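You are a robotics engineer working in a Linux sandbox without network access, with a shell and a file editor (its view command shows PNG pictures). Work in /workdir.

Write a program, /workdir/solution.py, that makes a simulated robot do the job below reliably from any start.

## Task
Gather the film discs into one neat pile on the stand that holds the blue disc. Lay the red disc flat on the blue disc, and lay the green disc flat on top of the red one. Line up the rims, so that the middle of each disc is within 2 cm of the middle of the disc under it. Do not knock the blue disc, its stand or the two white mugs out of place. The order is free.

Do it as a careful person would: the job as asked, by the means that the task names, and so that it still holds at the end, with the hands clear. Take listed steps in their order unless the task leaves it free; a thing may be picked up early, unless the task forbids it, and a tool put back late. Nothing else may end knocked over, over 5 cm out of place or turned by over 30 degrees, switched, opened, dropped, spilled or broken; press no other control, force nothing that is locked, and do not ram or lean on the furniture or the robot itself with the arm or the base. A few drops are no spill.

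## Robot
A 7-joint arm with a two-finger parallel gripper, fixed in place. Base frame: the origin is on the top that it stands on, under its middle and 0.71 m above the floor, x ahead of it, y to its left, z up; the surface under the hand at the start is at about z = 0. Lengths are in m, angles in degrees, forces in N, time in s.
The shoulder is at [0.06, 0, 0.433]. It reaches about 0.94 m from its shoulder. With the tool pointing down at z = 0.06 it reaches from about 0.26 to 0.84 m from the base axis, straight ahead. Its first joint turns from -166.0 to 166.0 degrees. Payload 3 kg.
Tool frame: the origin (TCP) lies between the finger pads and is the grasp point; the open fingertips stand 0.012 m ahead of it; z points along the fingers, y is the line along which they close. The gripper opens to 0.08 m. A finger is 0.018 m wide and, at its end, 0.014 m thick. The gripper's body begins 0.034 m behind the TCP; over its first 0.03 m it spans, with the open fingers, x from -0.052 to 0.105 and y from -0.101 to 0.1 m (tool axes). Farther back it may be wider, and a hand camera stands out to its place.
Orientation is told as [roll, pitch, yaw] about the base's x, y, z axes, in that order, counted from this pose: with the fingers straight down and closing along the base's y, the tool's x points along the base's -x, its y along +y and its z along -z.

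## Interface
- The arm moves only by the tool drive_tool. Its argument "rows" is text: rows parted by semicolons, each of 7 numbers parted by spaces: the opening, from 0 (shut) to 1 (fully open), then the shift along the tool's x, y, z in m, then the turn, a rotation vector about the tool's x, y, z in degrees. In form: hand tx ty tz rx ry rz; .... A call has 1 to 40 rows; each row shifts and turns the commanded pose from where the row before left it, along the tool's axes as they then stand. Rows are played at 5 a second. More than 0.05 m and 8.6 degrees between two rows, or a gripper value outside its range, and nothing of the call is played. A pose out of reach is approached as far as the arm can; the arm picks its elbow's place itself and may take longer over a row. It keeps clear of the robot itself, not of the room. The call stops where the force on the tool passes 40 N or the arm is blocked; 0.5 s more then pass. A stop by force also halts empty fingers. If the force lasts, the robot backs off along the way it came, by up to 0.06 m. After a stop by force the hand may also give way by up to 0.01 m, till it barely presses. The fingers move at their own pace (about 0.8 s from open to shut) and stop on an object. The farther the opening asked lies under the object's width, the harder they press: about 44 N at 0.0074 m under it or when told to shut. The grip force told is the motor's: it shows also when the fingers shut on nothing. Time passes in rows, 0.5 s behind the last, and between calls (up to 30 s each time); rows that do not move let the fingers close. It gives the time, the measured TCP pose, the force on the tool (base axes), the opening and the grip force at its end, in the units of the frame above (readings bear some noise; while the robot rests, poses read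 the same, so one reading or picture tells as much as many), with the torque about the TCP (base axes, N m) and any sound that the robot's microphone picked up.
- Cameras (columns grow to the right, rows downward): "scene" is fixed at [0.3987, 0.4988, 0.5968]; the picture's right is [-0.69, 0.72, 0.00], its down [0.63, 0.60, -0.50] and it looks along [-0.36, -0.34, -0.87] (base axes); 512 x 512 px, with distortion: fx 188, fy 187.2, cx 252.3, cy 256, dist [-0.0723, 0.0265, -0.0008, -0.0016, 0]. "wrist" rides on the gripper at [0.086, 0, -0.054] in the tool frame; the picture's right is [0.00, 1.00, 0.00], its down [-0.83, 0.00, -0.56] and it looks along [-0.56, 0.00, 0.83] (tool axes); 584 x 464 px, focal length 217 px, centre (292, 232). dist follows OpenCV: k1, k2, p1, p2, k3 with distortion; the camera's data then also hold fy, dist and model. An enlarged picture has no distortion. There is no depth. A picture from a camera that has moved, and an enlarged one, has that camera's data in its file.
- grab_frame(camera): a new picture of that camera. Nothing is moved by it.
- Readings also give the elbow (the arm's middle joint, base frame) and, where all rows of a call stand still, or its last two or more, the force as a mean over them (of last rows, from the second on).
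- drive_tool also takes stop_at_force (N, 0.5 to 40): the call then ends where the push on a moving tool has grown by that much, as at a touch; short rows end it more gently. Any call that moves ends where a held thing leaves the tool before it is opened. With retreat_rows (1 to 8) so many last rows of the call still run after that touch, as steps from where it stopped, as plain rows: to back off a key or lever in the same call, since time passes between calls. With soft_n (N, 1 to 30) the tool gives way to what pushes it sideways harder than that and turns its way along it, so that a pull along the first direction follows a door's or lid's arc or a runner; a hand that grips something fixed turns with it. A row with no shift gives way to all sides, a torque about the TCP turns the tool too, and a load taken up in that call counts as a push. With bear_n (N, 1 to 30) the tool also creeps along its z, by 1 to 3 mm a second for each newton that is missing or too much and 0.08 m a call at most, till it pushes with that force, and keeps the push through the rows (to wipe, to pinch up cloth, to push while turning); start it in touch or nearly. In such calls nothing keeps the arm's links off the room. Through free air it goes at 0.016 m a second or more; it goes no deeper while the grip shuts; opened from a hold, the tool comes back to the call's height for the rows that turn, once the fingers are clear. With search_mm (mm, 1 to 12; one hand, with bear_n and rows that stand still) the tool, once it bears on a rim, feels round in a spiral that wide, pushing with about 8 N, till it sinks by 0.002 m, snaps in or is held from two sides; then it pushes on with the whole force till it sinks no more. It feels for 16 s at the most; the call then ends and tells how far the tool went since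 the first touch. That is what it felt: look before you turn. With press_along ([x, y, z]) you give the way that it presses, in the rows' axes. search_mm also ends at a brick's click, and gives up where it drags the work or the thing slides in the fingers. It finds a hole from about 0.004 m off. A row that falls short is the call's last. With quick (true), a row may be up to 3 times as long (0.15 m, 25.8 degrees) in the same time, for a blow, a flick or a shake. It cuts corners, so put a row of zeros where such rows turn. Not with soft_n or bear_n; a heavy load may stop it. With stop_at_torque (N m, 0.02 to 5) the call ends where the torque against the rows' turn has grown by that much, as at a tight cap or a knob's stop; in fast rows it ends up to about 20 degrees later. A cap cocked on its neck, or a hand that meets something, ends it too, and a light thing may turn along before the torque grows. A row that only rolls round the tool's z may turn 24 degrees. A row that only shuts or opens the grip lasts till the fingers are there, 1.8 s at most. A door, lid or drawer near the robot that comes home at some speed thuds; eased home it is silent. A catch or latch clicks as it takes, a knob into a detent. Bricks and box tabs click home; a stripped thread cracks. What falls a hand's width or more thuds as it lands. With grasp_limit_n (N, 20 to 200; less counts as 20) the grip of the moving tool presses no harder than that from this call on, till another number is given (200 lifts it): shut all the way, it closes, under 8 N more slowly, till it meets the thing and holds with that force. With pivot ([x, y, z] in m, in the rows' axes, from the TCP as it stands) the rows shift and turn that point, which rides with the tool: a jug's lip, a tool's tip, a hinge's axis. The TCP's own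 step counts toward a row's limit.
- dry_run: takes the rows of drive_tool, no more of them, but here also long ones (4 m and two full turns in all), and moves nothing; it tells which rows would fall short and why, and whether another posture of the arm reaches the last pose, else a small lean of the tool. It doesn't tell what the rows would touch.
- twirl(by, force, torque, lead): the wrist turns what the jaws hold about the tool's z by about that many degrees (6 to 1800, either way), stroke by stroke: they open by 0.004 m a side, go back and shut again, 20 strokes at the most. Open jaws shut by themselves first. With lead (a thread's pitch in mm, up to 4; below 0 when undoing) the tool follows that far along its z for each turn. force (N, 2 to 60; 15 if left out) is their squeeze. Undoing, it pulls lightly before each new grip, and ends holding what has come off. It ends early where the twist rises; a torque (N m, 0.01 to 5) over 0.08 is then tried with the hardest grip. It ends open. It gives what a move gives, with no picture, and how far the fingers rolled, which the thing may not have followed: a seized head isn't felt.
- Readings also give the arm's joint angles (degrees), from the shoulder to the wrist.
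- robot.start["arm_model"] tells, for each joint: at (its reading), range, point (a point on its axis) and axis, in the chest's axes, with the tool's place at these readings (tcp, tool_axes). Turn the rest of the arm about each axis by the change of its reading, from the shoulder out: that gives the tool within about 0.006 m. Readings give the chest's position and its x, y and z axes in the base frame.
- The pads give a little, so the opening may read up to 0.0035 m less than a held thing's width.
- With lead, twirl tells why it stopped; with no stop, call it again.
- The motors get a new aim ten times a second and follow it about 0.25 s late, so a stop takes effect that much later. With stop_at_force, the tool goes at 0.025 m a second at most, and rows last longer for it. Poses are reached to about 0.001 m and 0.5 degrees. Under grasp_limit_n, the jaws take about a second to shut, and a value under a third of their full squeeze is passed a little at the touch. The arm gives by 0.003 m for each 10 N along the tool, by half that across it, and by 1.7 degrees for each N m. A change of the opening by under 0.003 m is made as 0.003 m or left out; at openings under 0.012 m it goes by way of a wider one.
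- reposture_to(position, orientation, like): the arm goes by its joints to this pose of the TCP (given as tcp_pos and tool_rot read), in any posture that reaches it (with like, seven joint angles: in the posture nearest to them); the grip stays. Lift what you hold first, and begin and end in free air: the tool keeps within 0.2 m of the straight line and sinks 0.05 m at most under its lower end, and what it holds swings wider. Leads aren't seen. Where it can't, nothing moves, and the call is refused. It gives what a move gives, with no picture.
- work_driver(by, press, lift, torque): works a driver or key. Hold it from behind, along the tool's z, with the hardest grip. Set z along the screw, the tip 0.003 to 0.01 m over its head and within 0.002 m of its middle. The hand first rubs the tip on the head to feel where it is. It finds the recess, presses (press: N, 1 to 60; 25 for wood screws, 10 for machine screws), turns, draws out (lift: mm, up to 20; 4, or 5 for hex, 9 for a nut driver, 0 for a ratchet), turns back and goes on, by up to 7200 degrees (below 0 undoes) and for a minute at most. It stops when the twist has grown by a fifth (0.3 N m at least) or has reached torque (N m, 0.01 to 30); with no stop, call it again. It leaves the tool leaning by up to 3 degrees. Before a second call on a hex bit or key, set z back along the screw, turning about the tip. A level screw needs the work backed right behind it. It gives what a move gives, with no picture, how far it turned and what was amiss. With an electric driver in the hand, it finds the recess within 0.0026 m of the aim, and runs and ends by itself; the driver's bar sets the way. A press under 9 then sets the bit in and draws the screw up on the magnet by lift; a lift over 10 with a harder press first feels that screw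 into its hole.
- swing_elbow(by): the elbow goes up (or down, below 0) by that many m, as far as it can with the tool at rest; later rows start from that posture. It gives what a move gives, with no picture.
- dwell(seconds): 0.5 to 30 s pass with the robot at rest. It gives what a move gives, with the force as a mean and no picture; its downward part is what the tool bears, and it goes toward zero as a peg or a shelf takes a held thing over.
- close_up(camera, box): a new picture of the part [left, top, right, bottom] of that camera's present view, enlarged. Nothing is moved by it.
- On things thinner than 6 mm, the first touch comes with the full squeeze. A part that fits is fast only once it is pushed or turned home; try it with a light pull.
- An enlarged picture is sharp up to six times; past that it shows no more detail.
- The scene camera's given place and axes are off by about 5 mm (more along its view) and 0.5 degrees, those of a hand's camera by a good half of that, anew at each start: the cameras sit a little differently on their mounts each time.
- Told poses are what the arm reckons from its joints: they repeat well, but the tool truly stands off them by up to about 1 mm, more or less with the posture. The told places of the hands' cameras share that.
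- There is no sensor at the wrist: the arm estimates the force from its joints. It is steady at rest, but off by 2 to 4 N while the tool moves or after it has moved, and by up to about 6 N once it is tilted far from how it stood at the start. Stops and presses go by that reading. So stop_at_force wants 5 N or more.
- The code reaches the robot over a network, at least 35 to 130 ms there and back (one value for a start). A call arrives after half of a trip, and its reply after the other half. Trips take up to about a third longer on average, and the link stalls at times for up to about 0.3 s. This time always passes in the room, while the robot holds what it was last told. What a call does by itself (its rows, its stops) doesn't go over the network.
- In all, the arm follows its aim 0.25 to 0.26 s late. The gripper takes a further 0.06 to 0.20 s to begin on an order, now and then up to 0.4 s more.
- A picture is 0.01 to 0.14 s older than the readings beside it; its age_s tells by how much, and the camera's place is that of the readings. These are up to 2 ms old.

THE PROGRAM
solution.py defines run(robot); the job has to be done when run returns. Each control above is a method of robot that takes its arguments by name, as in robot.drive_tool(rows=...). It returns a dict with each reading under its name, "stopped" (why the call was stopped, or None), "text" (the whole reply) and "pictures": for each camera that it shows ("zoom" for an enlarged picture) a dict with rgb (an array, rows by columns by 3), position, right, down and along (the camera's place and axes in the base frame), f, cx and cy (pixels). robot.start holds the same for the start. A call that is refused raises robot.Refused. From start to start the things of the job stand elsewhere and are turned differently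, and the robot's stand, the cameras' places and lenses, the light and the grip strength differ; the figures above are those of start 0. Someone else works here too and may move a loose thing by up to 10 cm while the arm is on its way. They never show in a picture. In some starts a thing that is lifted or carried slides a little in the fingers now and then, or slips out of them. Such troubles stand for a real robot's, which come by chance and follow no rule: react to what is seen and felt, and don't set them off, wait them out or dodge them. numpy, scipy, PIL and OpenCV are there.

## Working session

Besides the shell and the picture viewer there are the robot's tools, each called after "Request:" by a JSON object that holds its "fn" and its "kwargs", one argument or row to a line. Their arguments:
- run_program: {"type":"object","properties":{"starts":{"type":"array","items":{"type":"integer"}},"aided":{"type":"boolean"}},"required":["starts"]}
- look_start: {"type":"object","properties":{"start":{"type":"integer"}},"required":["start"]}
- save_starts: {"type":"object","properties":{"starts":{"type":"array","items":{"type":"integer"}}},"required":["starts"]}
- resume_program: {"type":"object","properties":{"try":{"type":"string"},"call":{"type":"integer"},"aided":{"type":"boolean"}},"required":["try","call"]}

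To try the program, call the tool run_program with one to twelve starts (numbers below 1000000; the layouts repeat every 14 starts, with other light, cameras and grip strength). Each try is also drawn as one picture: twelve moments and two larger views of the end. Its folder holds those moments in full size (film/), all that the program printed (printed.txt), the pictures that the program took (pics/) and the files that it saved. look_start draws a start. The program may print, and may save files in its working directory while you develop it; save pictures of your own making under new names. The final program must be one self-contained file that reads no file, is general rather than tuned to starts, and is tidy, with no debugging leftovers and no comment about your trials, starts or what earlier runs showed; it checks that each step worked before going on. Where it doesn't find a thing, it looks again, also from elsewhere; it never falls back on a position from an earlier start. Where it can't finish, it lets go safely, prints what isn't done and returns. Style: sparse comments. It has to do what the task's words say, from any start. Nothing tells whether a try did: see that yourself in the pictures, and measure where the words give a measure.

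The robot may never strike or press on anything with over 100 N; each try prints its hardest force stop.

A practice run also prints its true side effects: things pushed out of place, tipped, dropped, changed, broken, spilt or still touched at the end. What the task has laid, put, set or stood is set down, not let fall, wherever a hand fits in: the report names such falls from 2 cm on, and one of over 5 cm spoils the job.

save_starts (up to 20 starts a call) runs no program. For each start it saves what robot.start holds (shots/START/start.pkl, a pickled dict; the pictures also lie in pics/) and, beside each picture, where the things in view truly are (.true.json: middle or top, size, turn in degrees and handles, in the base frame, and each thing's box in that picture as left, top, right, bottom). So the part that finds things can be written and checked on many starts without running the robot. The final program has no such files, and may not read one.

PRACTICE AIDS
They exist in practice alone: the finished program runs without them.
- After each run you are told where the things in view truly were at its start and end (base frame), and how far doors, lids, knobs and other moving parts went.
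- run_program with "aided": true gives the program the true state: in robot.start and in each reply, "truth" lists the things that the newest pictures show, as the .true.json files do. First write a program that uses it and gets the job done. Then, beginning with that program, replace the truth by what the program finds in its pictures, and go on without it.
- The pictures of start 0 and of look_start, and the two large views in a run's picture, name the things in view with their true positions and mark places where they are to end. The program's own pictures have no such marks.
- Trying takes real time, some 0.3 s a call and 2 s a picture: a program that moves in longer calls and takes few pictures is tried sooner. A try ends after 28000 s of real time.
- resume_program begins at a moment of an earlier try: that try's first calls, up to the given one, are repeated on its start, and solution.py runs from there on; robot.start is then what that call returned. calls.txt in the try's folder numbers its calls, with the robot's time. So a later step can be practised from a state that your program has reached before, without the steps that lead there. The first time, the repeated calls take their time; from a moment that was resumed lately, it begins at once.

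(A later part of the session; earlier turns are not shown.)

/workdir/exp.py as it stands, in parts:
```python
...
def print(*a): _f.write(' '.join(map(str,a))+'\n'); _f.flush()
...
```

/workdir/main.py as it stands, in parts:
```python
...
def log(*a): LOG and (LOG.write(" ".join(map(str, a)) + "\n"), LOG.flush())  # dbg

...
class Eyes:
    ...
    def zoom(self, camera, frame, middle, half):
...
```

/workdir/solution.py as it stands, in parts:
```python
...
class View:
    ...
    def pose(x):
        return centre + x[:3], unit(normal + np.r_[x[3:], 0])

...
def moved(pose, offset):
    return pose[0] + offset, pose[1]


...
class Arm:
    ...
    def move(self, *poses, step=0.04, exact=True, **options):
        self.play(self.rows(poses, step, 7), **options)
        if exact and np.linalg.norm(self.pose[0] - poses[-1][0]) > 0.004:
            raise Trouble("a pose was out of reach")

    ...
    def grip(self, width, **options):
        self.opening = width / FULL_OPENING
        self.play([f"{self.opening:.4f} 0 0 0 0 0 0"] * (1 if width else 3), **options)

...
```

View /workdir/runs/056_start116/film.png

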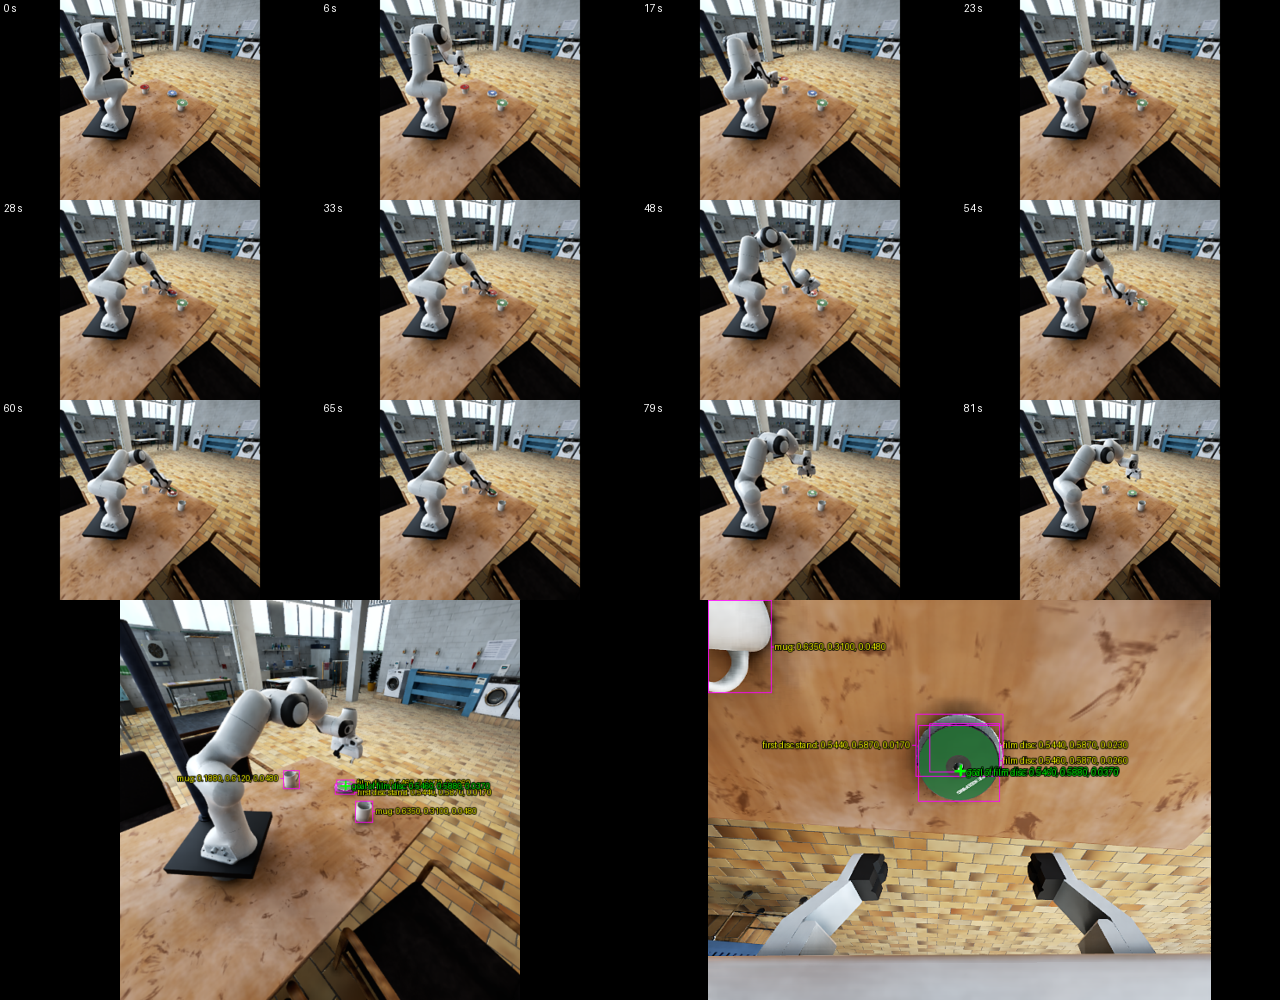

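Request:
{"fn": "run_program", "kwargs": {
  "starts": [124,125,4001,4002,4003,4004,4005,4006,4007,4008,4009,4010]
}}

```text
start 124: the program ran to its end; ended at 112 s after 119 calls; force stops 0; side effects: none; picture: runs/057_start124/film.png
truly, at the start (base frame, m): film disc middle [0.123, 0.726, 0.096], turned -45.0 degrees; film disc middle [0.509, 0.552, 0.023], turned -45.0 degrees; film disc middle [0.587, 0.262, 0.096], turned -45.0 degrees; mug middle [0.599, 0.275, 0.048], turned 45.0 degrees; first disc stand middle [0.509, 0.552, 0.017], turned -45.0 degrees
truly, at the end (base frame, m): film disc middle [0.501, 0.549, 0.024], turned -77.0 degrees; film disc middle [0.501, 0.549, 0.023], turned -43.0 degrees; film disc middle [0.502, 0.548, 0.026], turned -18.0 degrees; first disc stand middle [0.502, 0.55, 0.017], turned -45.0 degrees; mug middle [0.599, 0.275, 0.048], turned 45.0 degrees
The red and the green disc lie flat on the blue one.

start 125: the program ran to its end; ended at 88 s after 107 calls; force stops 0; side effects: none; picture: runs/057_start125/film.png
truly, at the start (base frame, m): film disc middle [0.092, 0.587, 0.096], turned -45.0 degrees; film disc middle [0.438, 0.552, 0.023], turned -45.0 degrees; film disc middle [0.516, 0.262, 0.096], turned -45.0 degrees; mug middle [0.104, 0.6, 0.048], turned 45.0 degrees
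truly, at the end (base frame, m): film disc middle [0.44, 0.553, 0.024], turned -67.0 degrees; film disc middle [0.438, 0.552, 0.023], turned -45.0 degrees; film disc middle [0.439, 0.552, 0.026], turned -9.0 degrees; first disc stand middle [0.438, 0.552, 0.017], turned -45.0 degrees; mug middle [0.529, 0.275, 0.048], turned 45.0 degrees; mug middle [0.104, 0.6, 0.048], turned 45.0 degrees
The red and the green disc lie flat on the blue one.

start 4001: the program ran to its end; ended at 77 s after 108 calls; force stops 0; side effects: none; picture: runs/057_start4001/film.png
truly, at the start (base frame, m): film disc middle [0.155, 0.65, 0.096], turned -45.0 degrees; film disc middle [0.474, 0.587, 0.023], turned -45.0 degrees; film disc middle [0.552, 0.297, 0.096], turned -45.0 degrees; mug middle [0.564, 0.31, 0.048], turned 45.0 degrees; first disc stand middle [0.474, 0.587, 0.017], turned -45.0 degrees
truly, at the end (base frame, m): film disc middle [0.474, 0.589, 0.024], turned -64.0 degrees; film disc middle [0.474, 0.587, 0.023], turned -45.0 degrees; film disc middle [0.475, 0.588, 0.026], turned -7.0 degrees; first disc stand middle [0.474, 0.587, 0.017], turned -45.0 degrees; mug middle [0.564, 0.31, 0.048], turned 45.0 degrees; mug middle [0.168, 0.662, 0.048], turned 45.0 degrees
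The red and the green disc lie flat on the blue one.

start 4002: the program ran to its end; ended at 97 s after 112 calls; force stops 0; side effects: none; picture: runs/057_start4002/film.png
truly, at the start (base frame, m): film disc middle [0.123, 0.726, 0.096], turned -45.0 degrees; film disc middle [0.509, 0.552, 0.023], turned -45.0 degrees; film disc middle [0.587, 0.262, 0.096], turned -45.0 degrees; mug middle [0.135, 0.738, 0.048], turned 45.0 degrees
truly, at the end (base frame, m): film disc middle [0.509, 0.551, 0.024], turned -110.0 degrees; film disc middle [0.509, 0.552, 0.023], turned -45.0 degrees; film disc middle [0.511, 0.551, 0.026], turned -19.0 degrees; first disc stand middle [0.509, 0.552, 0.017], turned -45.0 degrees; mug middle [0.599, 0.275, 0.048], turned 45.0 degrees
The red and the green disc lie flat on the blue one.

start 4003: the program ran to its end; ended at 81 s after 108 calls; force stops 0; side effects: none; picture: runs/057_start4003/film.png
truly, at the start (base frame, m): film disc middle [0.092, 0.587, 0.096], turned -45.0 degrees; film disc middle [0.438, 0.552, 0.023], turned -45.0 degrees; film disc middle [0.516, 0.262, 0.096], turned -45.0 degrees; first disc stand middle [0.438, 0.552, 0.017], turned -45.0 degrees; mug middle [0.105, 0.6, 0.048], turned 45.0 degrees; mug middle [0.529, 0.274, 0.048], turned 45.0 degrees
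truly, at the end (base frame, m): film disc middle [0.439, 0.552, 0.024], turned -67.0 degrees; film disc middle [0.438, 0.552, 0.023], turned -45.0 degrees; film disc middle [0.44, 0.552, 0.026], turned -8.0 degrees; first disc stand middle [0.438, 0.552, 0.017], turned -45.0 degrees; mug middle [0.529, 0.274, 0.048], turned 45.0 degrees; mug middle [0.105, 0.6, 0.048], turned 45.0 degrees
The red and the green disc lie flat on the blue one.

start 4004: the program ran to its end; ended at 81 s after 108 calls; force stops 0; side effects: none; picture: runs/057_start4004/film.png
truly, at the start (base frame, m): film disc middle [0.04, 0.535, 0.096], turned -45.0 degrees; film disc middle [0.438, 0.552, 0.023], turned -45.0 degrees; film disc middle [0.516, 0.262, 0.096], turned -45.0 degrees; mug middle [0.529, 0.274, 0.048], turned 45.0 degrees; first disc stand middle [0.438, 0.552, 0.017], turned -45.0 degrees
truly, at the end (base frame, m): film disc middle [0.437, 0.551, 0.024], turned -72.0 degrees; film disc middle [0.44, 0.551, 0.026], turned -6.0 degrees; first disc stand middle [0.438, 0.552, 0.017], turned -45.0 degrees; mug middle [0.529, 0.274, 0.048], turned 45.0 degrees; mug middle [0.052, 0.547, 0.048], turned 45.0 degrees
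The red and the green disc lie flat on the blue one.

start 4005: the program ran to its end; ended at 80 s after 110 calls; force stops 0; side effects: none; picture: runs/057_start4005/film.png
truly, at the start (base frame, m): film disc middle [0.038, 0.74, 0.096], turned -45.0 degrees; film disc middle [0.438, 0.552, 0.023], turned -45.0 degrees; film disc middle [0.516, 0.262, 0.096], turned -45.0 degrees; first disc stand middle [0.438, 0.552, 0.017], turned -45.0 degrees; mug middle [0.051, 0.752, 0.048], turned 45.0 degrees
truly, at the end (base frame, m): film disc middle [0.437, 0.551, 0.024], turned -79.0 degrees; film disc middle [0.44, 0.551, 0.023], turned -44.0 degrees; film disc middle [0.44, 0.551, 0.026], turned -18.0 degrees; first disc stand middle [0.438, 0.552, 0.017], turned -45.0 degrees; mug middle [0.529, 0.274, 0.048], turned 45.0 degrees
The red and the green disc lie flat on the blue one.

start 4006: the program ran to its end; ended at 83 s after 110 calls; force stops 0; side effects: none; picture: runs/057_start4006/film.png
truly, at the start (base frame, m): film disc middle [0.06, 0.626, 0.096], turned -45.0 degrees; film disc middle [0.438, 0.622, 0.023], turned -45.0 degrees; film disc middle [0.516, 0.332, 0.096], turned -45.0 degrees; mug middle [0.529, 0.345, 0.048], turned 45.0 degrees
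truly, at the end (base frame, m): film disc middle [0.44, 0.622, 0.024], turned -67.0 degrees; film disc middle [0.439, 0.622, 0.023], turned -45.0 degrees; film disc middle [0.44, 0.624, 0.026], turned -16.0 degrees; first disc stand middle [0.438, 0.622, 0.017], turned -45.0 degrees; mug middle [0.529, 0.345, 0.048], turned 45.0 degrees; mug middle [0.073, 0.638, 0.048], turned 45.0 degrees
The red and the green disc lie flat on the blue one.

start 4007: the program ran to its end; ended at 85 s after 107 calls; force stops 0; side effects: none; picture: runs/057_start4007/film.png
truly, at the start (base frame, m): film disc middle [0.206, 0.643, 0.096], turned -45.0 degrees; film disc middle [0.438, 0.622, 0.023], turned -45.0 degrees; film disc middle [0.516, 0.333, 0.096], turned -45.0 degrees; mug middle [0.218, 0.656, 0.048], turned 45.0 degrees
truly, at the end (base frame, m): film disc middle [0.439, 0.623, 0.024], turned -44.0 degrees; film disc middle [0.438, 0.623, 0.023], turned -45.0 degrees; film disc middle [0.439, 0.623, 0.026], turned -1.0 degrees; first disc stand middle [0.438, 0.622, 0.017], turned -45.0 degrees; mug middle [0.218, 0.656, 0.048], turned 45.0 degrees; mug middle [0.529, 0.345, 0.048], turned 45.0 degrees
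The red and the green disc lie flat on the blue one.

start 4008: the program ran to its end; ended at 82 s after 107 calls; force stops 0; side effects: none; picture: runs/057_start4008/film.png
truly, at the start (base frame, m): film disc middle [0.175, 0.6, 0.096], turned -45.0 degrees; film disc middle [0.544, 0.587, 0.023], turned -45.0 degrees; film disc middle [0.622, 0.297, 0.096], turned -45.0 degrees; mug middle [0.188, 0.612, 0.048], turned 45.0 degrees; first disc stand middle [0.544, 0.587, 0.017], turned -45.0 degrees
truly, at the end (base frame, m): film disc middle [0.546, 0.588, 0.024], turned -56.0 degrees; film disc middle [0.545, 0.587, 0.023], turned -45.0 degrees; film disc middle [0.546, 0.587, 0.026], turned -2.0 degrees; first disc stand middle [0.544, 0.587, 0.017], turned -45.0 degrees; mug middle [0.635, 0.31, 0.048], turned 45.0 degrees; mug middle [0.188, 0.612, 0.048], turned 45.0 degrees
The red and the green disc lie flat on the blue one.

start 4009: the program ran to its end; ended at 78 s after 108 calls; force stops 0; side effects: none; picture: runs/057_start4009/film.png
truly, at the start (base frame, m): film disc middle [0.061, 0.485, 0.096], turned -45.0 degrees; film disc middle [0.474, 0.516, 0.023], turned -45.0 degrees; film disc middle [0.551, 0.226, 0.096], turned -45.0 degrees; mug middle [0.073, 0.498, 0.048], turned 45.0 degrees; first disc stand middle [0.474, 0.516, 0.017], turned -45.0 degrees; mug middle [0.564, 0.239, 0.048], turned 45.0 degrees
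truly, at the end (base frame, m): film disc middle [0.474, 0.516, 0.024], turned -74.0 degrees; film disc middle [0.474, 0.516, 0.023], turned -45.0 degrees; film disc middle [0.474, 0.516, 0.026], turned -7.0 degrees; first disc stand middle [0.474, 0.516, 0.017], turned -45.0 degrees; mug middle [0.564, 0.239, 0.048], turned 45.0 degrees; mug middle [0.073, 0.498, 0.048], turned 45.0 degrees
The red and the green disc lie flat on the blue one.

start 4010: the program ran to its end; ended at 82 s after 107 calls; force stops 0; side effects: none; picture: runs/057_start4010/film.png
truly, at the start (base frame, m): film disc middle [0.269, 0.579, 0.096], turned -45.0 degrees; film disc middle [0.509, 0.552, 0.023], turned -45.0 degrees; film disc middle [0.587, 0.262, 0.096], turned -45.0 degrees; mug middle [0.282, 0.592, 0.048], turned 45.0 degrees; mug middle [0.6, 0.274, 0.048], turned 45.0 degrees; first disc stand middle [0.509, 0.552, 0.017], turned -45.0 degrees
truly, at the end (base frame, m): film disc middle [0.509, 0.552, 0.024], turned -45.0 degrees; film disc middle [0.509, 0.552, 0.023], turned -45.0 degrees; film disc middle [0.51, 0.552, 0.026], turned 1.0 degrees; first disc stand middle [0.509, 0.552, 0.017], turned -45.0 degrees; mug middle [0.282, 0.592, 0.048], turned 45.0 degrees; mug middle [0.6, 0.274, 0.048], turned 45.0 degrees
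The red and the green disc lie flat on the blue one.
```

```bash
cd /workdir; for d in runs/056_* runs/057_*; do echo -n "$(basename $d):$(grep -c stop_at_force $d/calls.txt) "; done; echo; head -3 runs/057_start124/calls.txt | cut -c1-200; sed -n '30,78p' runs/057_start124/calls.txt | cut -c1-110
```

```text
056_start112:0 056_start113:0 056_start114:0 056_start115:0 056_start116:0 056_start117:0 056_start118:0 056_start119:0 056_start120:0 056_start121:0 056_start122:0 056_start123:0 057_start124:0 057_start125:0 057_start4001:0 057_start4002:0 057_start4003:0 057_start4004:0 057_start4005:0 057_start4006:0 057_start4007:0 057_start4008:0 057_start4009:0 057_start4010:0 
1 0.1 s grab_frame
2 0.3 s grab_frame
3 0.5 s close_up
30 24.0 s drive_tool
31 24.1 s grab_frame
32 24.3 s close_up
33 24.5 s grab_frame
34 24.6 s close_up
35 24.8 s close_up
36 26.3 s drive_tool
37 26.4 s grab_frame
38 26.6 s close_up
39 26.7 s close_up
40 27.6 s drive_tool
41 28.6 s drive_tool
42 29.7 s drive_tool
43 31.4 s drive_tool
44 31.6 s grab_frame
45 31.7 s close_up
46 32.9 s drive_tool
47 33.0 s grab_frame
48 33.2 s close_up
49 34.7 s drive_tool
50 35.9 s drive_tool
51 37.0 s drive_tool
52 38.2 s drive_tool
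53 40.9 s drive_tool
54 41.0 s grab_frame
55 41.2 s close_up
56 44.6 s drive_tool
57 46.9 s drive_tool
58 47.0 s grab_frame
59 47.2 s close_up
60 47.4 s dry_run
61 47.5 s dry_run
62 54.2 s drive_tool
63 55.9 s drive_tool
64 58.5 s drive_tool
65 60.1 s drive_tool
66 61.6 s drive_tool
67 66.6 s drive_tool
68 68.8 s drive_tool
69 68.9 s grab_frame
70 69.1 s close_up
71 71.4 s drive_tool
72 71.6 s grab_frame
73 71.8 s close_up
74 72.0 s dry_run
75 74.4 s drive_tool
76 74.6 s grab_frame
77 74.8 s close_up
78 76.7 s drive_tool
```

View /workdir/runs/057_start124/film.png

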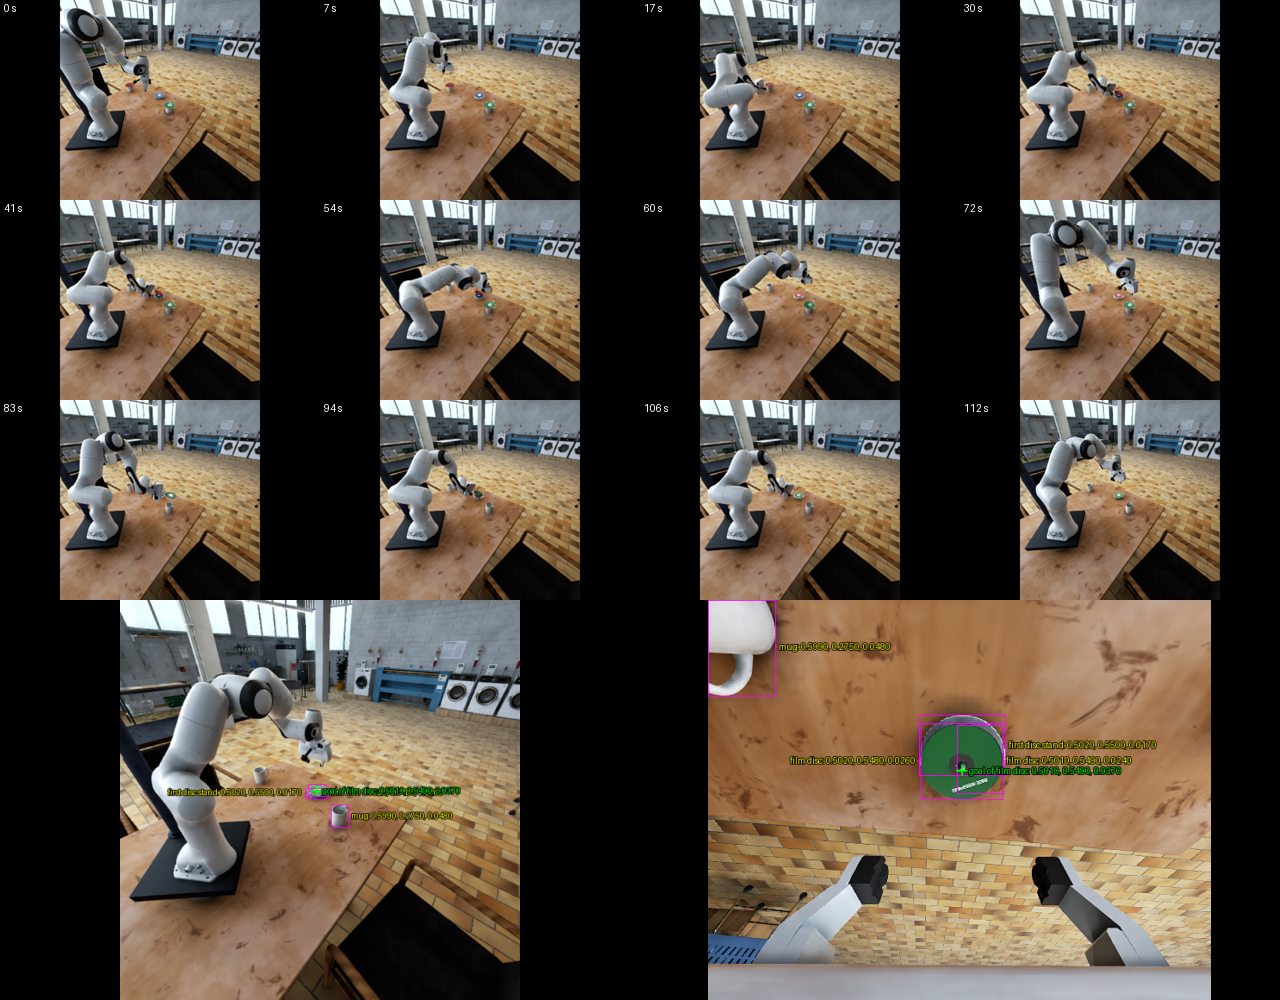

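```bash
cd /workdir; python - <<'E'
from PIL import Image, ImageDraw
import glob
fs=sorted(glob.glob('/workdir/runs/057_start124/pics/*zoom.png'))
print([f.split('/')[-1][:3] for f in fs])
sel=[f for f in fs if 25<=int(f.split('/')[-1][:3])<=70][:12]
W=Image.new('RGB',(1280,3*256))
for i,f in enumerate(sel):
    im=Image.open(f).convert('RGB').resize((320,256)); ImageDraw.Draw(im).text((4,4),f.split('/')[-1],fill=(255,255,0))
    W.paste(im,((i%4)*320,(i//4)*256))
W.save('/workdir/tmp.png')
E
awk '{print $4}' runs/057_start4002/calls.txt | cut -c1 | tr -d '\n'; echo; awk '{print $4}' runs/057_start4001/calls.txt | cut -c1 | tr -d '\n'; echo; grep -c dry_run runs/057_*/calls.txt runs/056_*/calls.txt | tr '\n' ' '
```

```text
['003', '005', '007', '010', '014', '018', '022', '026', '032', '036', '038', '039', '042', '043', '050', '053', '062', '067', '081', '084', '089', '093', '097', '103', '106', '109', '110', '113', '114', '121', '125', '132', '138']
gcgcgcdgcdgcddgcdgcddgcdddgcdgcgccdgccdgccddddgcddgcdddddgcddgcdgcddgcdgcddgcdddgcdgcgccdgccddddgcddgcddddgcddgc
ggcgcgcdgcdgcddgcdgcddgcdddgcdgcgccdgccddddgcddgcddddgcddgcdgcddgcdgcddgcdddgcdgcgccdgccddddgcddgcddddgcddgc
runs/057_start124/calls.txt:4 runs/057_start125/calls.txt:2 runs/057_start4001/calls.txt:2 runs/057_start4002/calls.txt:2 runs/057_start4003/calls.txt:2 runs/057_start4004/calls.txt:2 runs/057_start4005/calls.txt:2 runs/057_start4006/calls.txt:2 runs/057_start4007/calls.txt:2 runs/057_start4008/calls.txt:2 runs/057_start4009/calls.txt:2 runs/057_start4010/calls.txt:2 runs/056_start112/calls.txt:2 runs/056_start113/calls.txt:2 runs/056_start114/calls.txt:2 runs/056_start115/calls.txt:2 runs/056_start116/calls.txt:2 runs/056_start117/calls.txt:2 runs/056_start118/calls.txt:2 runs/056_start119/calls.txt:2 runs/056_start120/calls.txt:2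 runs/056_start121/calls.txt:2 runs/056_start122/calls.txt:2 runs/056_start123/calls.txt:2 
```

View /workdir/tmp.png

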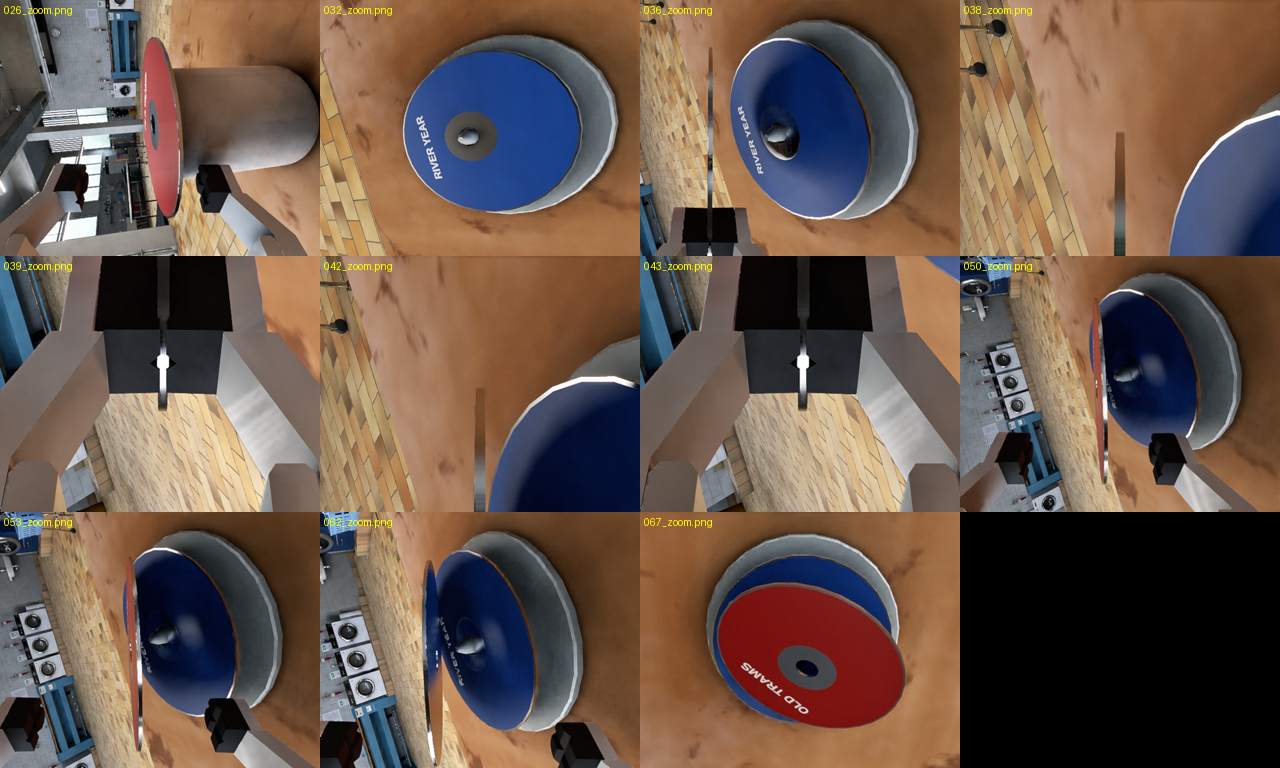

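```bash
cd /workdir; cp solution.py final_v8.py; cat > e_wedge.py <<'E'


def run(robot):
    arm = Arm(robot)
    def snap(name):
        p = robot.close_up(camera="wrist", box=[170, 110, 420, 380])["pictures"]["zoom"]["rgb"]
        cv2.imwrite(name + ".png", np.asarray(p)[..., ::-1])
    arm.opening = 0.75
    snap("w0")
    down = -np.sign(arm.pose[1][2, 1]) * arm.pose[1][:, 1]
    start = arm.pose
    arm.grip(0.016)
    for i in range(1, 6):
        arm.move(moved(start, (0.006 + 0.004 * i) * down), step=0.003)
        snap("w%d" % i)
    arm.move(start, step=0.003)
    snap("w6")
    arm.grip(0.06)
    snap("w7")
E
cat final_v8.py e_wedge.py > solution.py
```

```text
(no output)
```

Request:
{"fn": "resume_program", "kwargs": {
  "try": "057_start124",
  "call": 43
}}

```text
start 124: the program crashed; ended at 39 s after 11 calls; force stops 0; side effects: disc is still touched; disc doesn't lie flat; picture: runs/058_start124/film.png
truly, at the start (base frame, m): film disc middle [0.123, 0.726, 0.096], turned -45.0 degrees; film disc middle [0.509, 0.552, 0.023], turned -45.0 degrees; film disc middle [0.587, 0.262, 0.096], turned -45.0 degrees; mug middle [0.599, 0.275, 0.048], turned 45.0 degrees; first disc stand middle [0.509, 0.552, 0.017], turned -45.0 degrees
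truly, at the end (base frame, m): film disc middle [0.507, 0.559, 0.04], turned -86.0 degrees; film disc middle [0.509, 0.552, 0.023], turned -45.0 degrees; film disc middle [0.587, 0.262, 0.096], turned -45.0 degrees; first disc stand middle [0.509, 0.552, 0.017], turned -45.0 degrees; mug middle [0.599, 0.275, 0.048], turned 45.0 degrees; mug middle [0.135, 0.738, 0.048], turned 45.0 degrees
Traceback (most recent call last):
  File "solution.py", line 866, in run
    arm.move(moved(start, (0.006 + 0.004 * i) * down), step=0.003)
    ~~~~~~~~^^^^^^^^^^^^^^^^^^^^^^^^^^^^^^^^^^^^^^^^^^^^^^^^^^^^^^
  File "solution.py", line 477, in move
    raise Trouble("a pose was out of reach")
<run_path>.Trouble: a pose was out of reach
```

```bash
cd /workdir; cp final_v8.py solution.py; cat runs/058_start124/calls.txt | tail -12; python - <<'E'
from PIL import Image, ImageDraw
import glob
sel=sorted(glob.glob('/workdir/runs/058_start124/w*.png'))
W=Image.new('RGB',(1280,2*320))
for i,f in enumerate(sel):
    im=Image.open(f).convert('RGB').resize((320,320)); ImageDraw.Draw(im).text((4,4),f.split('/')[-1],fill=(255,255,0))
    W.paste(im,((i%4)*320,(i//4)*320))
W.save('/workdir/tmp.png')
E
```

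```text
43 31.4 s drive_tool
44 31.6 s close_up
45 32.8 s drive_tool
46 34.3 s drive_tool
47 34.4 s close_up
48 35.5 s drive_tool
49 35.6 s close_up
50 36.6 s drive_tool
51 36.8 s close_up
52 37.9 s drive_tool
53 38.0 s close_up
54 39.3 s drive_tool
```

View /workdir/tmp.png

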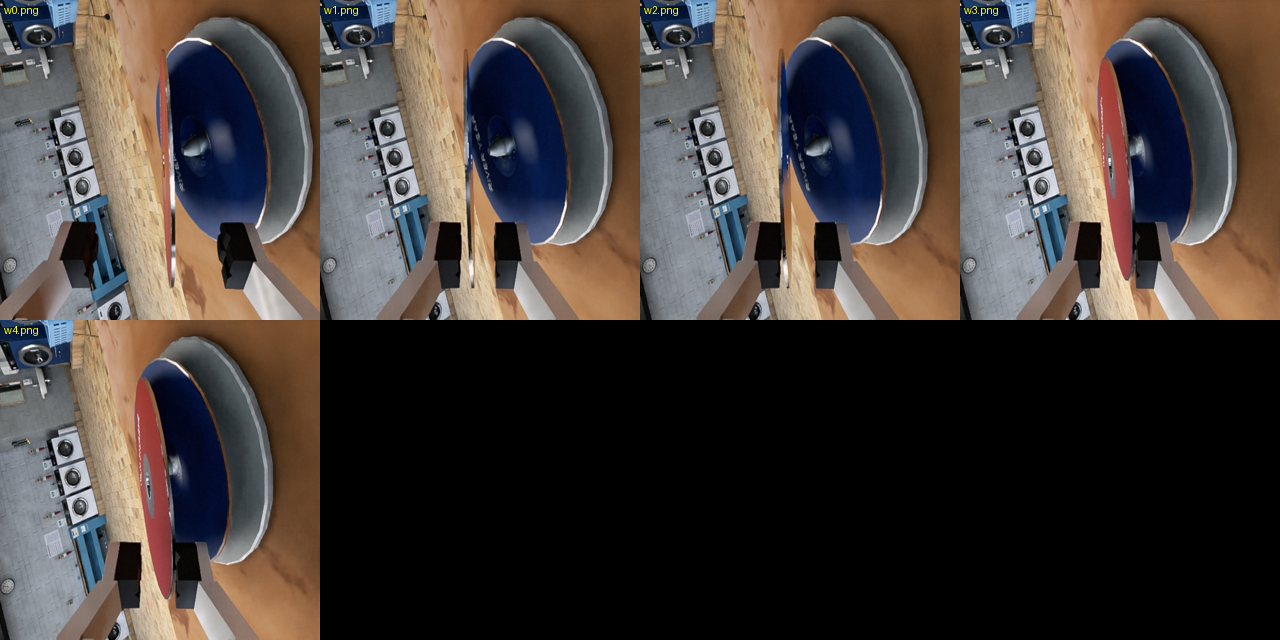

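```bash
cd /workdir; cat > e_wedge.py <<'E'


def run(robot):
    arm = Arm(robot)
    def snap(name):
        p = robot.close_up(camera="wrist", box=[170, 110, 420, 380])["pictures"]["zoom"]["rgb"]
        cv2.imwrite(name + ".png", np.asarray(p)[..., ::-1])
    arm.opening = 0.75
    snap("w0")
    arm.grip(0.016)
    snap("w1")
    arm.grip(0.004)
    snap("w2")
    arm.grip(0.016)
    snap("w3")
    arm.grip(0.06)
    snap("w4")
    arm.grip(0.08)
    snap("w5")
E
cat final_v8.py e_wedge.py > solution.py
cat > wm.py <<'E'
from PIL import Image, ImageDraw
import glob,sys
sel=sorted(glob.glob('/workdir/runs/%s/w*.png'%sys.argv[1]))
W=Image.new('RGB',(1280,256*((len(sel)+4)//5)))
for i,f in enumerate(sel):
    im=Image.open(f).convert('RGB').resize((256,256)); ImageDraw.Draw(im).text((4,4),f.split('/')[-1],fill=(255,255,0))
    W.paste(im,((i%5)*256,(i//5)*256))
W.save('/workdir/tmp.png')
E
python - <<'E'
import glob,re
from collections import Counter
C=Counter()
for f in sorted(glob.glob('/workdir/runs/0[45]*/log.txt')):
    run=f.split('/')[-2]
    if run[:3] not in ('045','050','053','054','055'): continue
    L=[l.strip() for l in open(f)]
    idx=[i for i,l in enumerate(L) if l.startswith('held') and not any(x.startswith(('far','near','held')) for x in L[i+1:i+4])]
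    for i in idx:
        seq=[]
        for l in L[i+1:i+14]:
            if l.startswith('not seen'): seq.append('N')
            elif l.startswith('saw'): seq.append(str(round(float(re.search(r'tilt ([\d.]+)',l).group(1)))))
        C[tuple(seq[:2])]+=1
        if 'N' in seq[:2]: print(run,seq[:4])
print(C.most_common())
E
```

```text
[(('16', '11'), 27), (('17', '12'), 17), (('17', '11'), 12), (('16', '12'), 10), (('16', '10'), 3), (('18', '12'), 1), (('17', '17'), 1), (('16', '16'), 1), (('15', '10'), 1)]
```

Request:
{"fn": "resume_program", "kwargs": {
  "try": "057_start124",
  "call": 43
}}

```text
start 124: the program ran to its end; ended at 38 s after 11 calls; force stops 0; side effects: disc doesn't lie flat; picture: runs/059_start124/film.png
truly, at the start (base frame, m): film disc middle [0.123, 0.726, 0.096], turned -45.0 degrees; film disc middle [0.509, 0.552, 0.023], turned -45.0 degrees; film disc middle [0.587, 0.262, 0.096], turned -45.0 degrees; mug middle [0.599, 0.275, 0.048], turned 45.0 degrees; first disc stand middle [0.509, 0.552, 0.017], turned -45.0 degrees
truly, at the end (base frame, m): film disc middle [0.508, 0.554, 0.052], turned -81.0 degrees; film disc middle [0.509, 0.552, 0.023], turned -45.0 degrees; film disc middle [0.587, 0.262, 0.096], turned -45.0 degrees; first disc stand middle [0.509, 0.552, 0.017], turned -45.0 degrees; mug middle [0.599, 0.275, 0.048], turned 45.0 degrees; mug middle [0.135, 0.738, 0.048], turned 45.0 degrees
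```

```bash
cd /workdir; cp final_v8.py solution.py; python wm.py 059_start124; grep -l -E "tilt 1[67]\.[0-9]$" runs/0[45]*/log.txt | while read f; do awk -v f=$f '/short/{if(p&&$NF>14.5&&prev>14.5)print f, prev, $0; prev=$NF; p=1; next} /held/{p=0}' $f; done | head
```

```text
runs/045_start107/log.txt 16.7    short 2.0 lateral 3.6 tilt 16.7
runs/050_start107/log.txt 16.5    short 1.3 lateral 3.0 tilt 16.4
```

View /workdir/tmp.png

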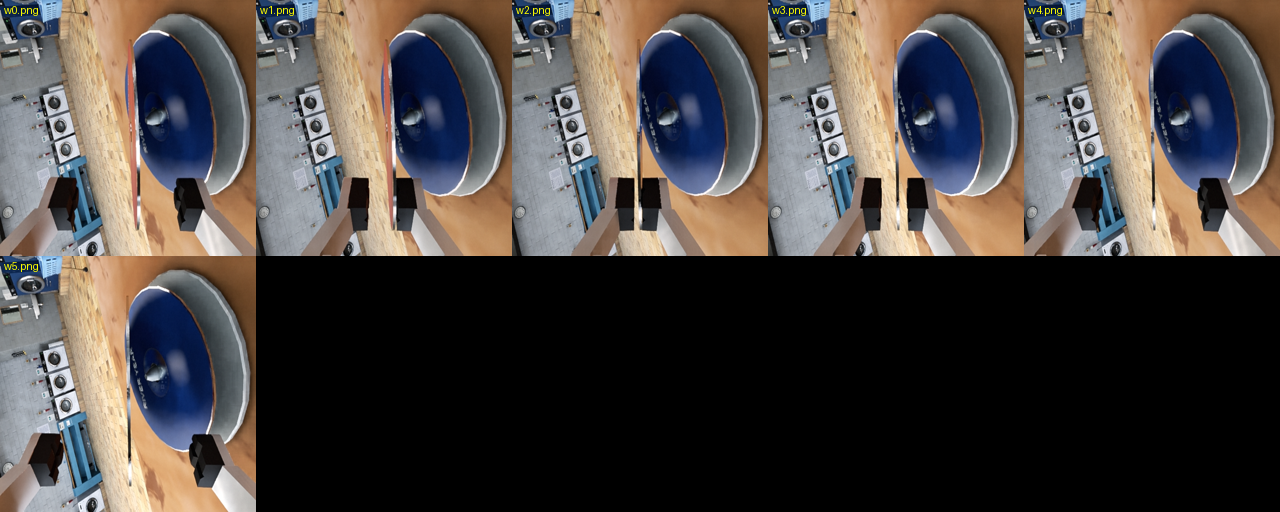

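```bash
cd /workdir; cmp solution.py final_v8.py && grep -v '# dbg$' main.py | cmp - solution.py && echo same
```

```text
same
```

Request:
{"fn": "run_program", "kwargs": {
  "starts": [75,76,77,78,79,80,81,82,83,84,85,86]
}}

```text
start 75: the program ran to its end; ended at 97 s after 123 calls; force stops 0; side effects: none; picture: runs/060_start75/film.png
truly, at the start (base frame, m): film disc middle [0.061, 0.485, 0.096], turned -45.0 degrees; film disc middle [0.474, 0.516, 0.023], turned -45.0 degrees; film disc middle [0.551, 0.226, 0.096], turned -45.0 degrees; mug middle [0.073, 0.498, 0.048], turned 45.0 degrees
truly, at the end (base frame, m): film disc middle [0.474, 0.517, 0.024], turned -43.0 degrees; film disc middle [0.474, 0.516, 0.023], turned -45.0 degrees; film disc middle [0.474, 0.517, 0.026], turned -7.0 degrees; first disc stand middle [0.474, 0.516, 0.017], turned -45.0 degrees; mug middle [0.564, 0.239, 0.048], turned 45.0 degrees; mug middle [0.073, 0.498, 0.048], turned 45.0 degrees
The red and the green disc lie flat on the blue one.

start 76: the program ran to its end; ended at 84 s after 108 calls; force stops 0; side effects: none; picture: runs/060_start76/film.png
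truly, at the start (base frame, m): film disc middle [0.269, 0.579, 0.096], turned -45.0 degrees; film disc middle [0.509, 0.552, 0.023], turned -45.0 degrees; film disc middle [0.587, 0.262, 0.096], turned -45.0 degrees; mug middle [0.599, 0.275, 0.048], turned 45.0 degrees
truly, at the end (base frame, m): film disc middle [0.509, 0.552, 0.024], turned -46.0 degrees; film disc middle [0.509, 0.552, 0.023], turned -45.0 degrees; film disc middle [0.511, 0.551, 0.026], turned 1.0 degrees; first disc stand middle [0.509, 0.552, 0.017], turned -45.0 degrees; mug middle [0.282, 0.592, 0.048], turned 45.0 degrees; mug middle [0.599, 0.275, 0.048], turned 45.0 degrees
The red and the green disc lie flat on the blue one.

start 77: the program ran to its end; ended at 82 s after 107 calls; force stops 0; side effects: none; picture: runs/060_start77/film.png
truly, at the start (base frame, m): film disc middle [0.224, 0.79, 0.096], turned -45.0 degrees; film disc middle [0.473, 0.658, 0.023], turned -45.0 degrees; film disc middle [0.551, 0.368, 0.096], turned -45.0 degrees
truly, at the end (base frame, m): film disc middle [0.474, 0.658, 0.023], turned -45.0 degrees; film disc middle [0.474, 0.658, 0.026], turned -23.0 degrees; first disc stand middle [0.473, 0.658, 0.017], turned -45.0 degrees; mug middle [0.564, 0.381, 0.048], turned 45.0 degrees; mug middle [0.236, 0.803, 0.048], turned 45.0 degrees
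The red and the green disc lie flat on the blue one.

start 78: the program ran to its end; ended at 87 s after 108 calls; force stops 0; side effects: none; picture: runs/060_start78/film.png
truly, at the start (base frame, m): film disc middle [0.246, 0.603, 0.096], turned -45.0 degrees; film disc middle [0.474, 0.587, 0.023], turned -45.0 degrees; film disc middle [0.551, 0.297, 0.096], turned -45.0 degrees; mug middle [0.564, 0.31, 0.048], turned 45.0 degrees; first disc stand middle [0.474, 0.587, 0.017], turned -45.0 degrees; mug middle [0.258, 0.615, 0.048], turned 45.0 degrees
truly, at the end (base frame, m): film disc middle [0.474, 0.588, 0.024], turned -43.0 degrees; film disc middle [0.474, 0.587, 0.023], turned -45.0 degrees; film disc middle [0.475, 0.588, 0.026], turned 1.0 degrees; first disc stand middle [0.473, 0.587, 0.017], turned -45.0 degrees; mug middle [0.258, 0.615, 0.048], turned 45.0 degrees; mug middle [0.564, 0.31, 0.048], turned 45.0 degrees
The red and the green disc lie flat on the blue one.

start 79: the program ran to its end; ended at 87 s after 107 calls; force stops 0; side effects: none; picture: runs/060_start79/film.png
truly, at the start (base frame, m): film disc middle [0.058, 0.79, 0.096], turned -45.0 degrees; film disc middle [0.474, 0.587, 0.023], turned -45.0 degrees; film disc middle [0.551, 0.297, 0.096], turned -45.0 degrees
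truly, at the end (base frame, m): film disc middle [0.474, 0.587, 0.024], turned -83.0 degrees; film disc middle [0.474, 0.587, 0.023], turned -45.0 degrees; film disc middle [0.476, 0.587, 0.026], turned -23.0 degrees; first disc stand middle [0.473, 0.587, 0.017], turned -45.0 degrees; mug middle [0.564, 0.31, 0.048], turned 45.0 degrees
The red and the green disc lie flat on the blue one.

start 80: the program ran to its end; ended at 85 s after 110 calls; force stops 0; side effects: none; picture: runs/060_start80/film.png
truly, at the start (base frame, m): film disc middle [0.037, 0.812, 0.096], turned -45.0 degrees; film disc middle [0.474, 0.587, 0.023], turned -45.0 degrees; film disc middle [0.552, 0.297, 0.096], turned -45.0 degrees
truly, at the end (base frame, m): film disc middle [0.474, 0.586, 0.024], turned -82.0 degrees; film disc middle [0.474, 0.587, 0.023], turned -45.0 degrees; film disc middle [0.474, 0.587, 0.026], turned -22.0 degrees; first disc stand middle [0.474, 0.587, 0.017], turned -45.0 degrees; mug middle [0.564, 0.31, 0.048], turned 45.0 degrees
The red and the green disc lie flat on the blue one.

start 81: the program ran to its end; ended at 82 s after 108 calls; force stops 0; side effects: none; picture: runs/060_start81/film.png
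truly, at the start (base frame, m): film disc middle [0.155, 0.65, 0.096], turned -45.0 degrees; film disc middle [0.474, 0.587, 0.023], turned -45.0 degrees; film disc middle [0.552, 0.297, 0.096], turned -45.0 degrees; mug middle [0.168, 0.662, 0.048], turned 45.0 degrees; first disc stand middle [0.474, 0.587, 0.017], turned -45.0 degrees; mug middle [0.564, 0.31, 0.048], turned 45.0 degrees
truly, at the end (base frame, m): film disc middle [0.475, 0.588, 0.024], turned -63.0 degrees; film disc middle [0.474, 0.587, 0.023], turned -45.0 degrees; film disc middle [0.475, 0.588, 0.026], turned -11.0 degrees; first disc stand middle [0.474, 0.587, 0.017], turned -45.0 degrees; mug middle [0.564, 0.31, 0.048], turned 45.0 degrees; mug middle [0.168, 0.662, 0.048], turned 45.0 degrees
The red and the green disc lie flat on the blue one.

start 82: the program ran to its end; ended at 83 s after 108 calls; force stops 0; side effects: none; picture: runs/060_start82/film.png
truly, at the start (base frame, m): film disc middle [0.123, 0.726, 0.096], turned -45.0 degrees; film disc middle [0.509, 0.552, 0.023], turned -45.0 degrees; film disc middle [0.587, 0.262, 0.096], turned -45.0 degrees; mug middle [0.599, 0.275, 0.048], turned 45.0 degrees; first disc stand middle [0.509, 0.552, 0.017], turned -45.0 degrees
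truly, at the end (base frame, m): film disc middle [0.509, 0.553, 0.024], turned -81.0 degrees; film disc middle [0.509, 0.552, 0.023], turned -45.0 degrees; film disc middle [0.51, 0.551, 0.026], turned -17.0 degrees; first disc stand middle [0.509, 0.552, 0.017], turned -45.0 degrees; mug middle [0.599, 0.275, 0.048], turned 45.0 degrees
The red and the green disc lie flat on the blue one.

start 83: the program ran to its end; ended at 83 s after 107 calls; force stops 0; side effects: none; picture: runs/060_start83/film.png
truly, at the start (base frame, m): film disc middle [0.092, 0.587, 0.096], turned -45.0 degrees; film disc middle [0.438, 0.552, 0.023], turned -45.0 degrees; film disc middle [0.516, 0.262, 0.096], turned -45.0 degrees; mug middle [0.104, 0.6, 0.048], turned 45.0 degrees
truly, at the end (base frame, m): film disc middle [0.439, 0.552, 0.024], turned -71.0 degrees; film disc middle [0.438, 0.552, 0.023], turned -45.0 degrees; film disc middle [0.438, 0.552, 0.026], turned -11.0 degrees; first disc stand middle [0.438, 0.552, 0.017], turned -45.0 degrees; mug middle [0.529, 0.274, 0.048], turned 45.0 degrees; mug middle [0.104, 0.6, 0.048], turned 45.0 degrees
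The red and the green disc lie flat on the blue one.

start 84: the program ran to its end; ended at 87 s after 107 calls; force stops 0; side effects: none; picture: runs/060_start84/film.png
truly, at the start (base frame, m): film disc middle [0.039, 0.535, 0.096], turned -45.0 degrees; film disc middle [0.438, 0.552, 0.023], turned -45.0 degrees; film disc middle [0.516, 0.262, 0.096], turned -45.0 degrees; mug middle [0.052, 0.547, 0.048], turned 45.0 degrees
truly, at the end (base frame, m): film disc middle [0.44, 0.551, 0.024], turned -68.0 degrees; film disc middle [0.439, 0.552, 0.023], turned -45.0 degrees; film disc middle [0.439, 0.552, 0.026], turned -9.0 degrees; first disc stand middle [0.438, 0.552, 0.017], turned -45.0 degrees; mug middle [0.529, 0.275, 0.048], turned 45.0 degrees
The red and the green disc lie flat on the blue one.

start 85: the program ran to its end; ended at 90 s after 108 calls; force stops 0; side effects: none; picture: runs/060_start85/film.png
truly, at the start (base frame, m): film disc middle [0.038, 0.74, 0.096], turned -45.0 degrees; film disc middle [0.438, 0.552, 0.023], turned -45.0 degrees; film disc middle [0.516, 0.262, 0.096], turned -45.0 degrees; mug middle [0.529, 0.275, 0.048], turned 45.0 degrees; first disc stand middle [0.438, 0.552, 0.017], turned -45.0 degrees
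truly, at the end (base frame, m): film disc middle [0.437, 0.552, 0.024], turned -80.0 degrees; film disc middle [0.44, 0.552, 0.023], turned -44.0 degrees; film disc middle [0.44, 0.553, 0.026], turned -17.0 degrees; first disc stand middle [0.438, 0.552, 0.017], turned -45.0 degrees; mug middle [0.529, 0.275, 0.048], turned 45.0 degrees
The red and the green disc lie flat on the blue one.

start 86: the program ran to its end; ended at 79 s after 108 calls; force stops 0; side effects: none; picture: runs/060_start86/film.png
truly, at the start (base frame, m): film disc middle [0.06, 0.626, 0.096], turned -45.0 degrees; film disc middle [0.438, 0.622, 0.023], turned -45.0 degrees; film disc middle [0.516, 0.333, 0.096], turned -45.0 degrees; mug middle [0.073, 0.638, 0.048], turned 45.0 degrees; mug middle [0.529, 0.345, 0.048], turned 45.0 degrees; first disc stand middle [0.438, 0.622, 0.017], turned -45.0 degrees
truly, at the end (base frame, m): film disc middle [0.438, 0.623, 0.024], turned -66.0 degrees; film disc middle [0.438, 0.623, 0.023], turned -45.0 degrees; film disc middle [0.44, 0.623, 0.026], turned -11.0 degrees; first disc stand middle [0.438, 0.622, 0.017], turned -45.0 degrees; mug middle [0.529, 0.345, 0.048], turned 45.0 degrees; mug middle [0.073, 0.638, 0.048], turned 45.0 degrees
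The red and the green disc lie flat on the blue one.
```

```bash
cd /workdir; for d in 060_start75 060_start76; do awk '{print $4}' runs/$d/calls.txt | cut -c1-2 | sed 's/dr/d/;s/gr/g/;s/cl/c/' | tr -d '\n'; echo; done; grep -c dry_run runs/060_*/calls.txt | tr '\n' ' '; python - <<'E'
from PIL import Image, ImageDraw
import glob
a=sorted(glob.glob('/workdir/runs/060_start75/pics/*zoom.png'))[3:21]
b=sorted(glob.glob('/workdir/runs/057_start4002/pics/*zoom.png'))[10:16]
sel=a+b
W=Image.new('RGB',(1278,170*4))
for i,f in enumerate(sel):
    im=Image.open(f).convert('RGB').resize((213,170)); ImageDraw.Draw(im).text((4,4),f.split('/')[-3][9:]+' '+f.split('/')[-1][:3],fill=(255,255,0))
    W.paste(im,((i%6)*213,(i//6)*170))
W.save('/workdir/tmp.png')
E
```

```text
gcgcgcdgcdgcddgcdddredgcdddddddgcdgcddgcdddgcdgcgccdgccddddgcddgcddddgcddgcdgcddgcdgcddgcdddgcdgcgccdgccddddgcddgcddddgcddgc
ggcgcgcdgcdgcddgcdgcddgcdddgcdgcgccdgccddddgcddgcddddgcddgcdgcddgcdgcddgcdddgcdgcgccdgccddddgcddgcddddgcddgc
runs/060_start75/calls.txt:8 runs/060_start76/calls.txt:2 runs/060_start77/calls.txt:2 runs/060_start78/calls.txt:2 runs/060_start79/calls.txt:2 runs/060_start80/calls.txt:2 runs/060_start81/calls.txt:2 runs/060_start82/calls.txt:2 runs/060_start83/calls.txt:2 runs/060_start84/calls.txt:2 runs/060_start85/calls.txt:2 runs/060_start86/calls.txt:2 
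```

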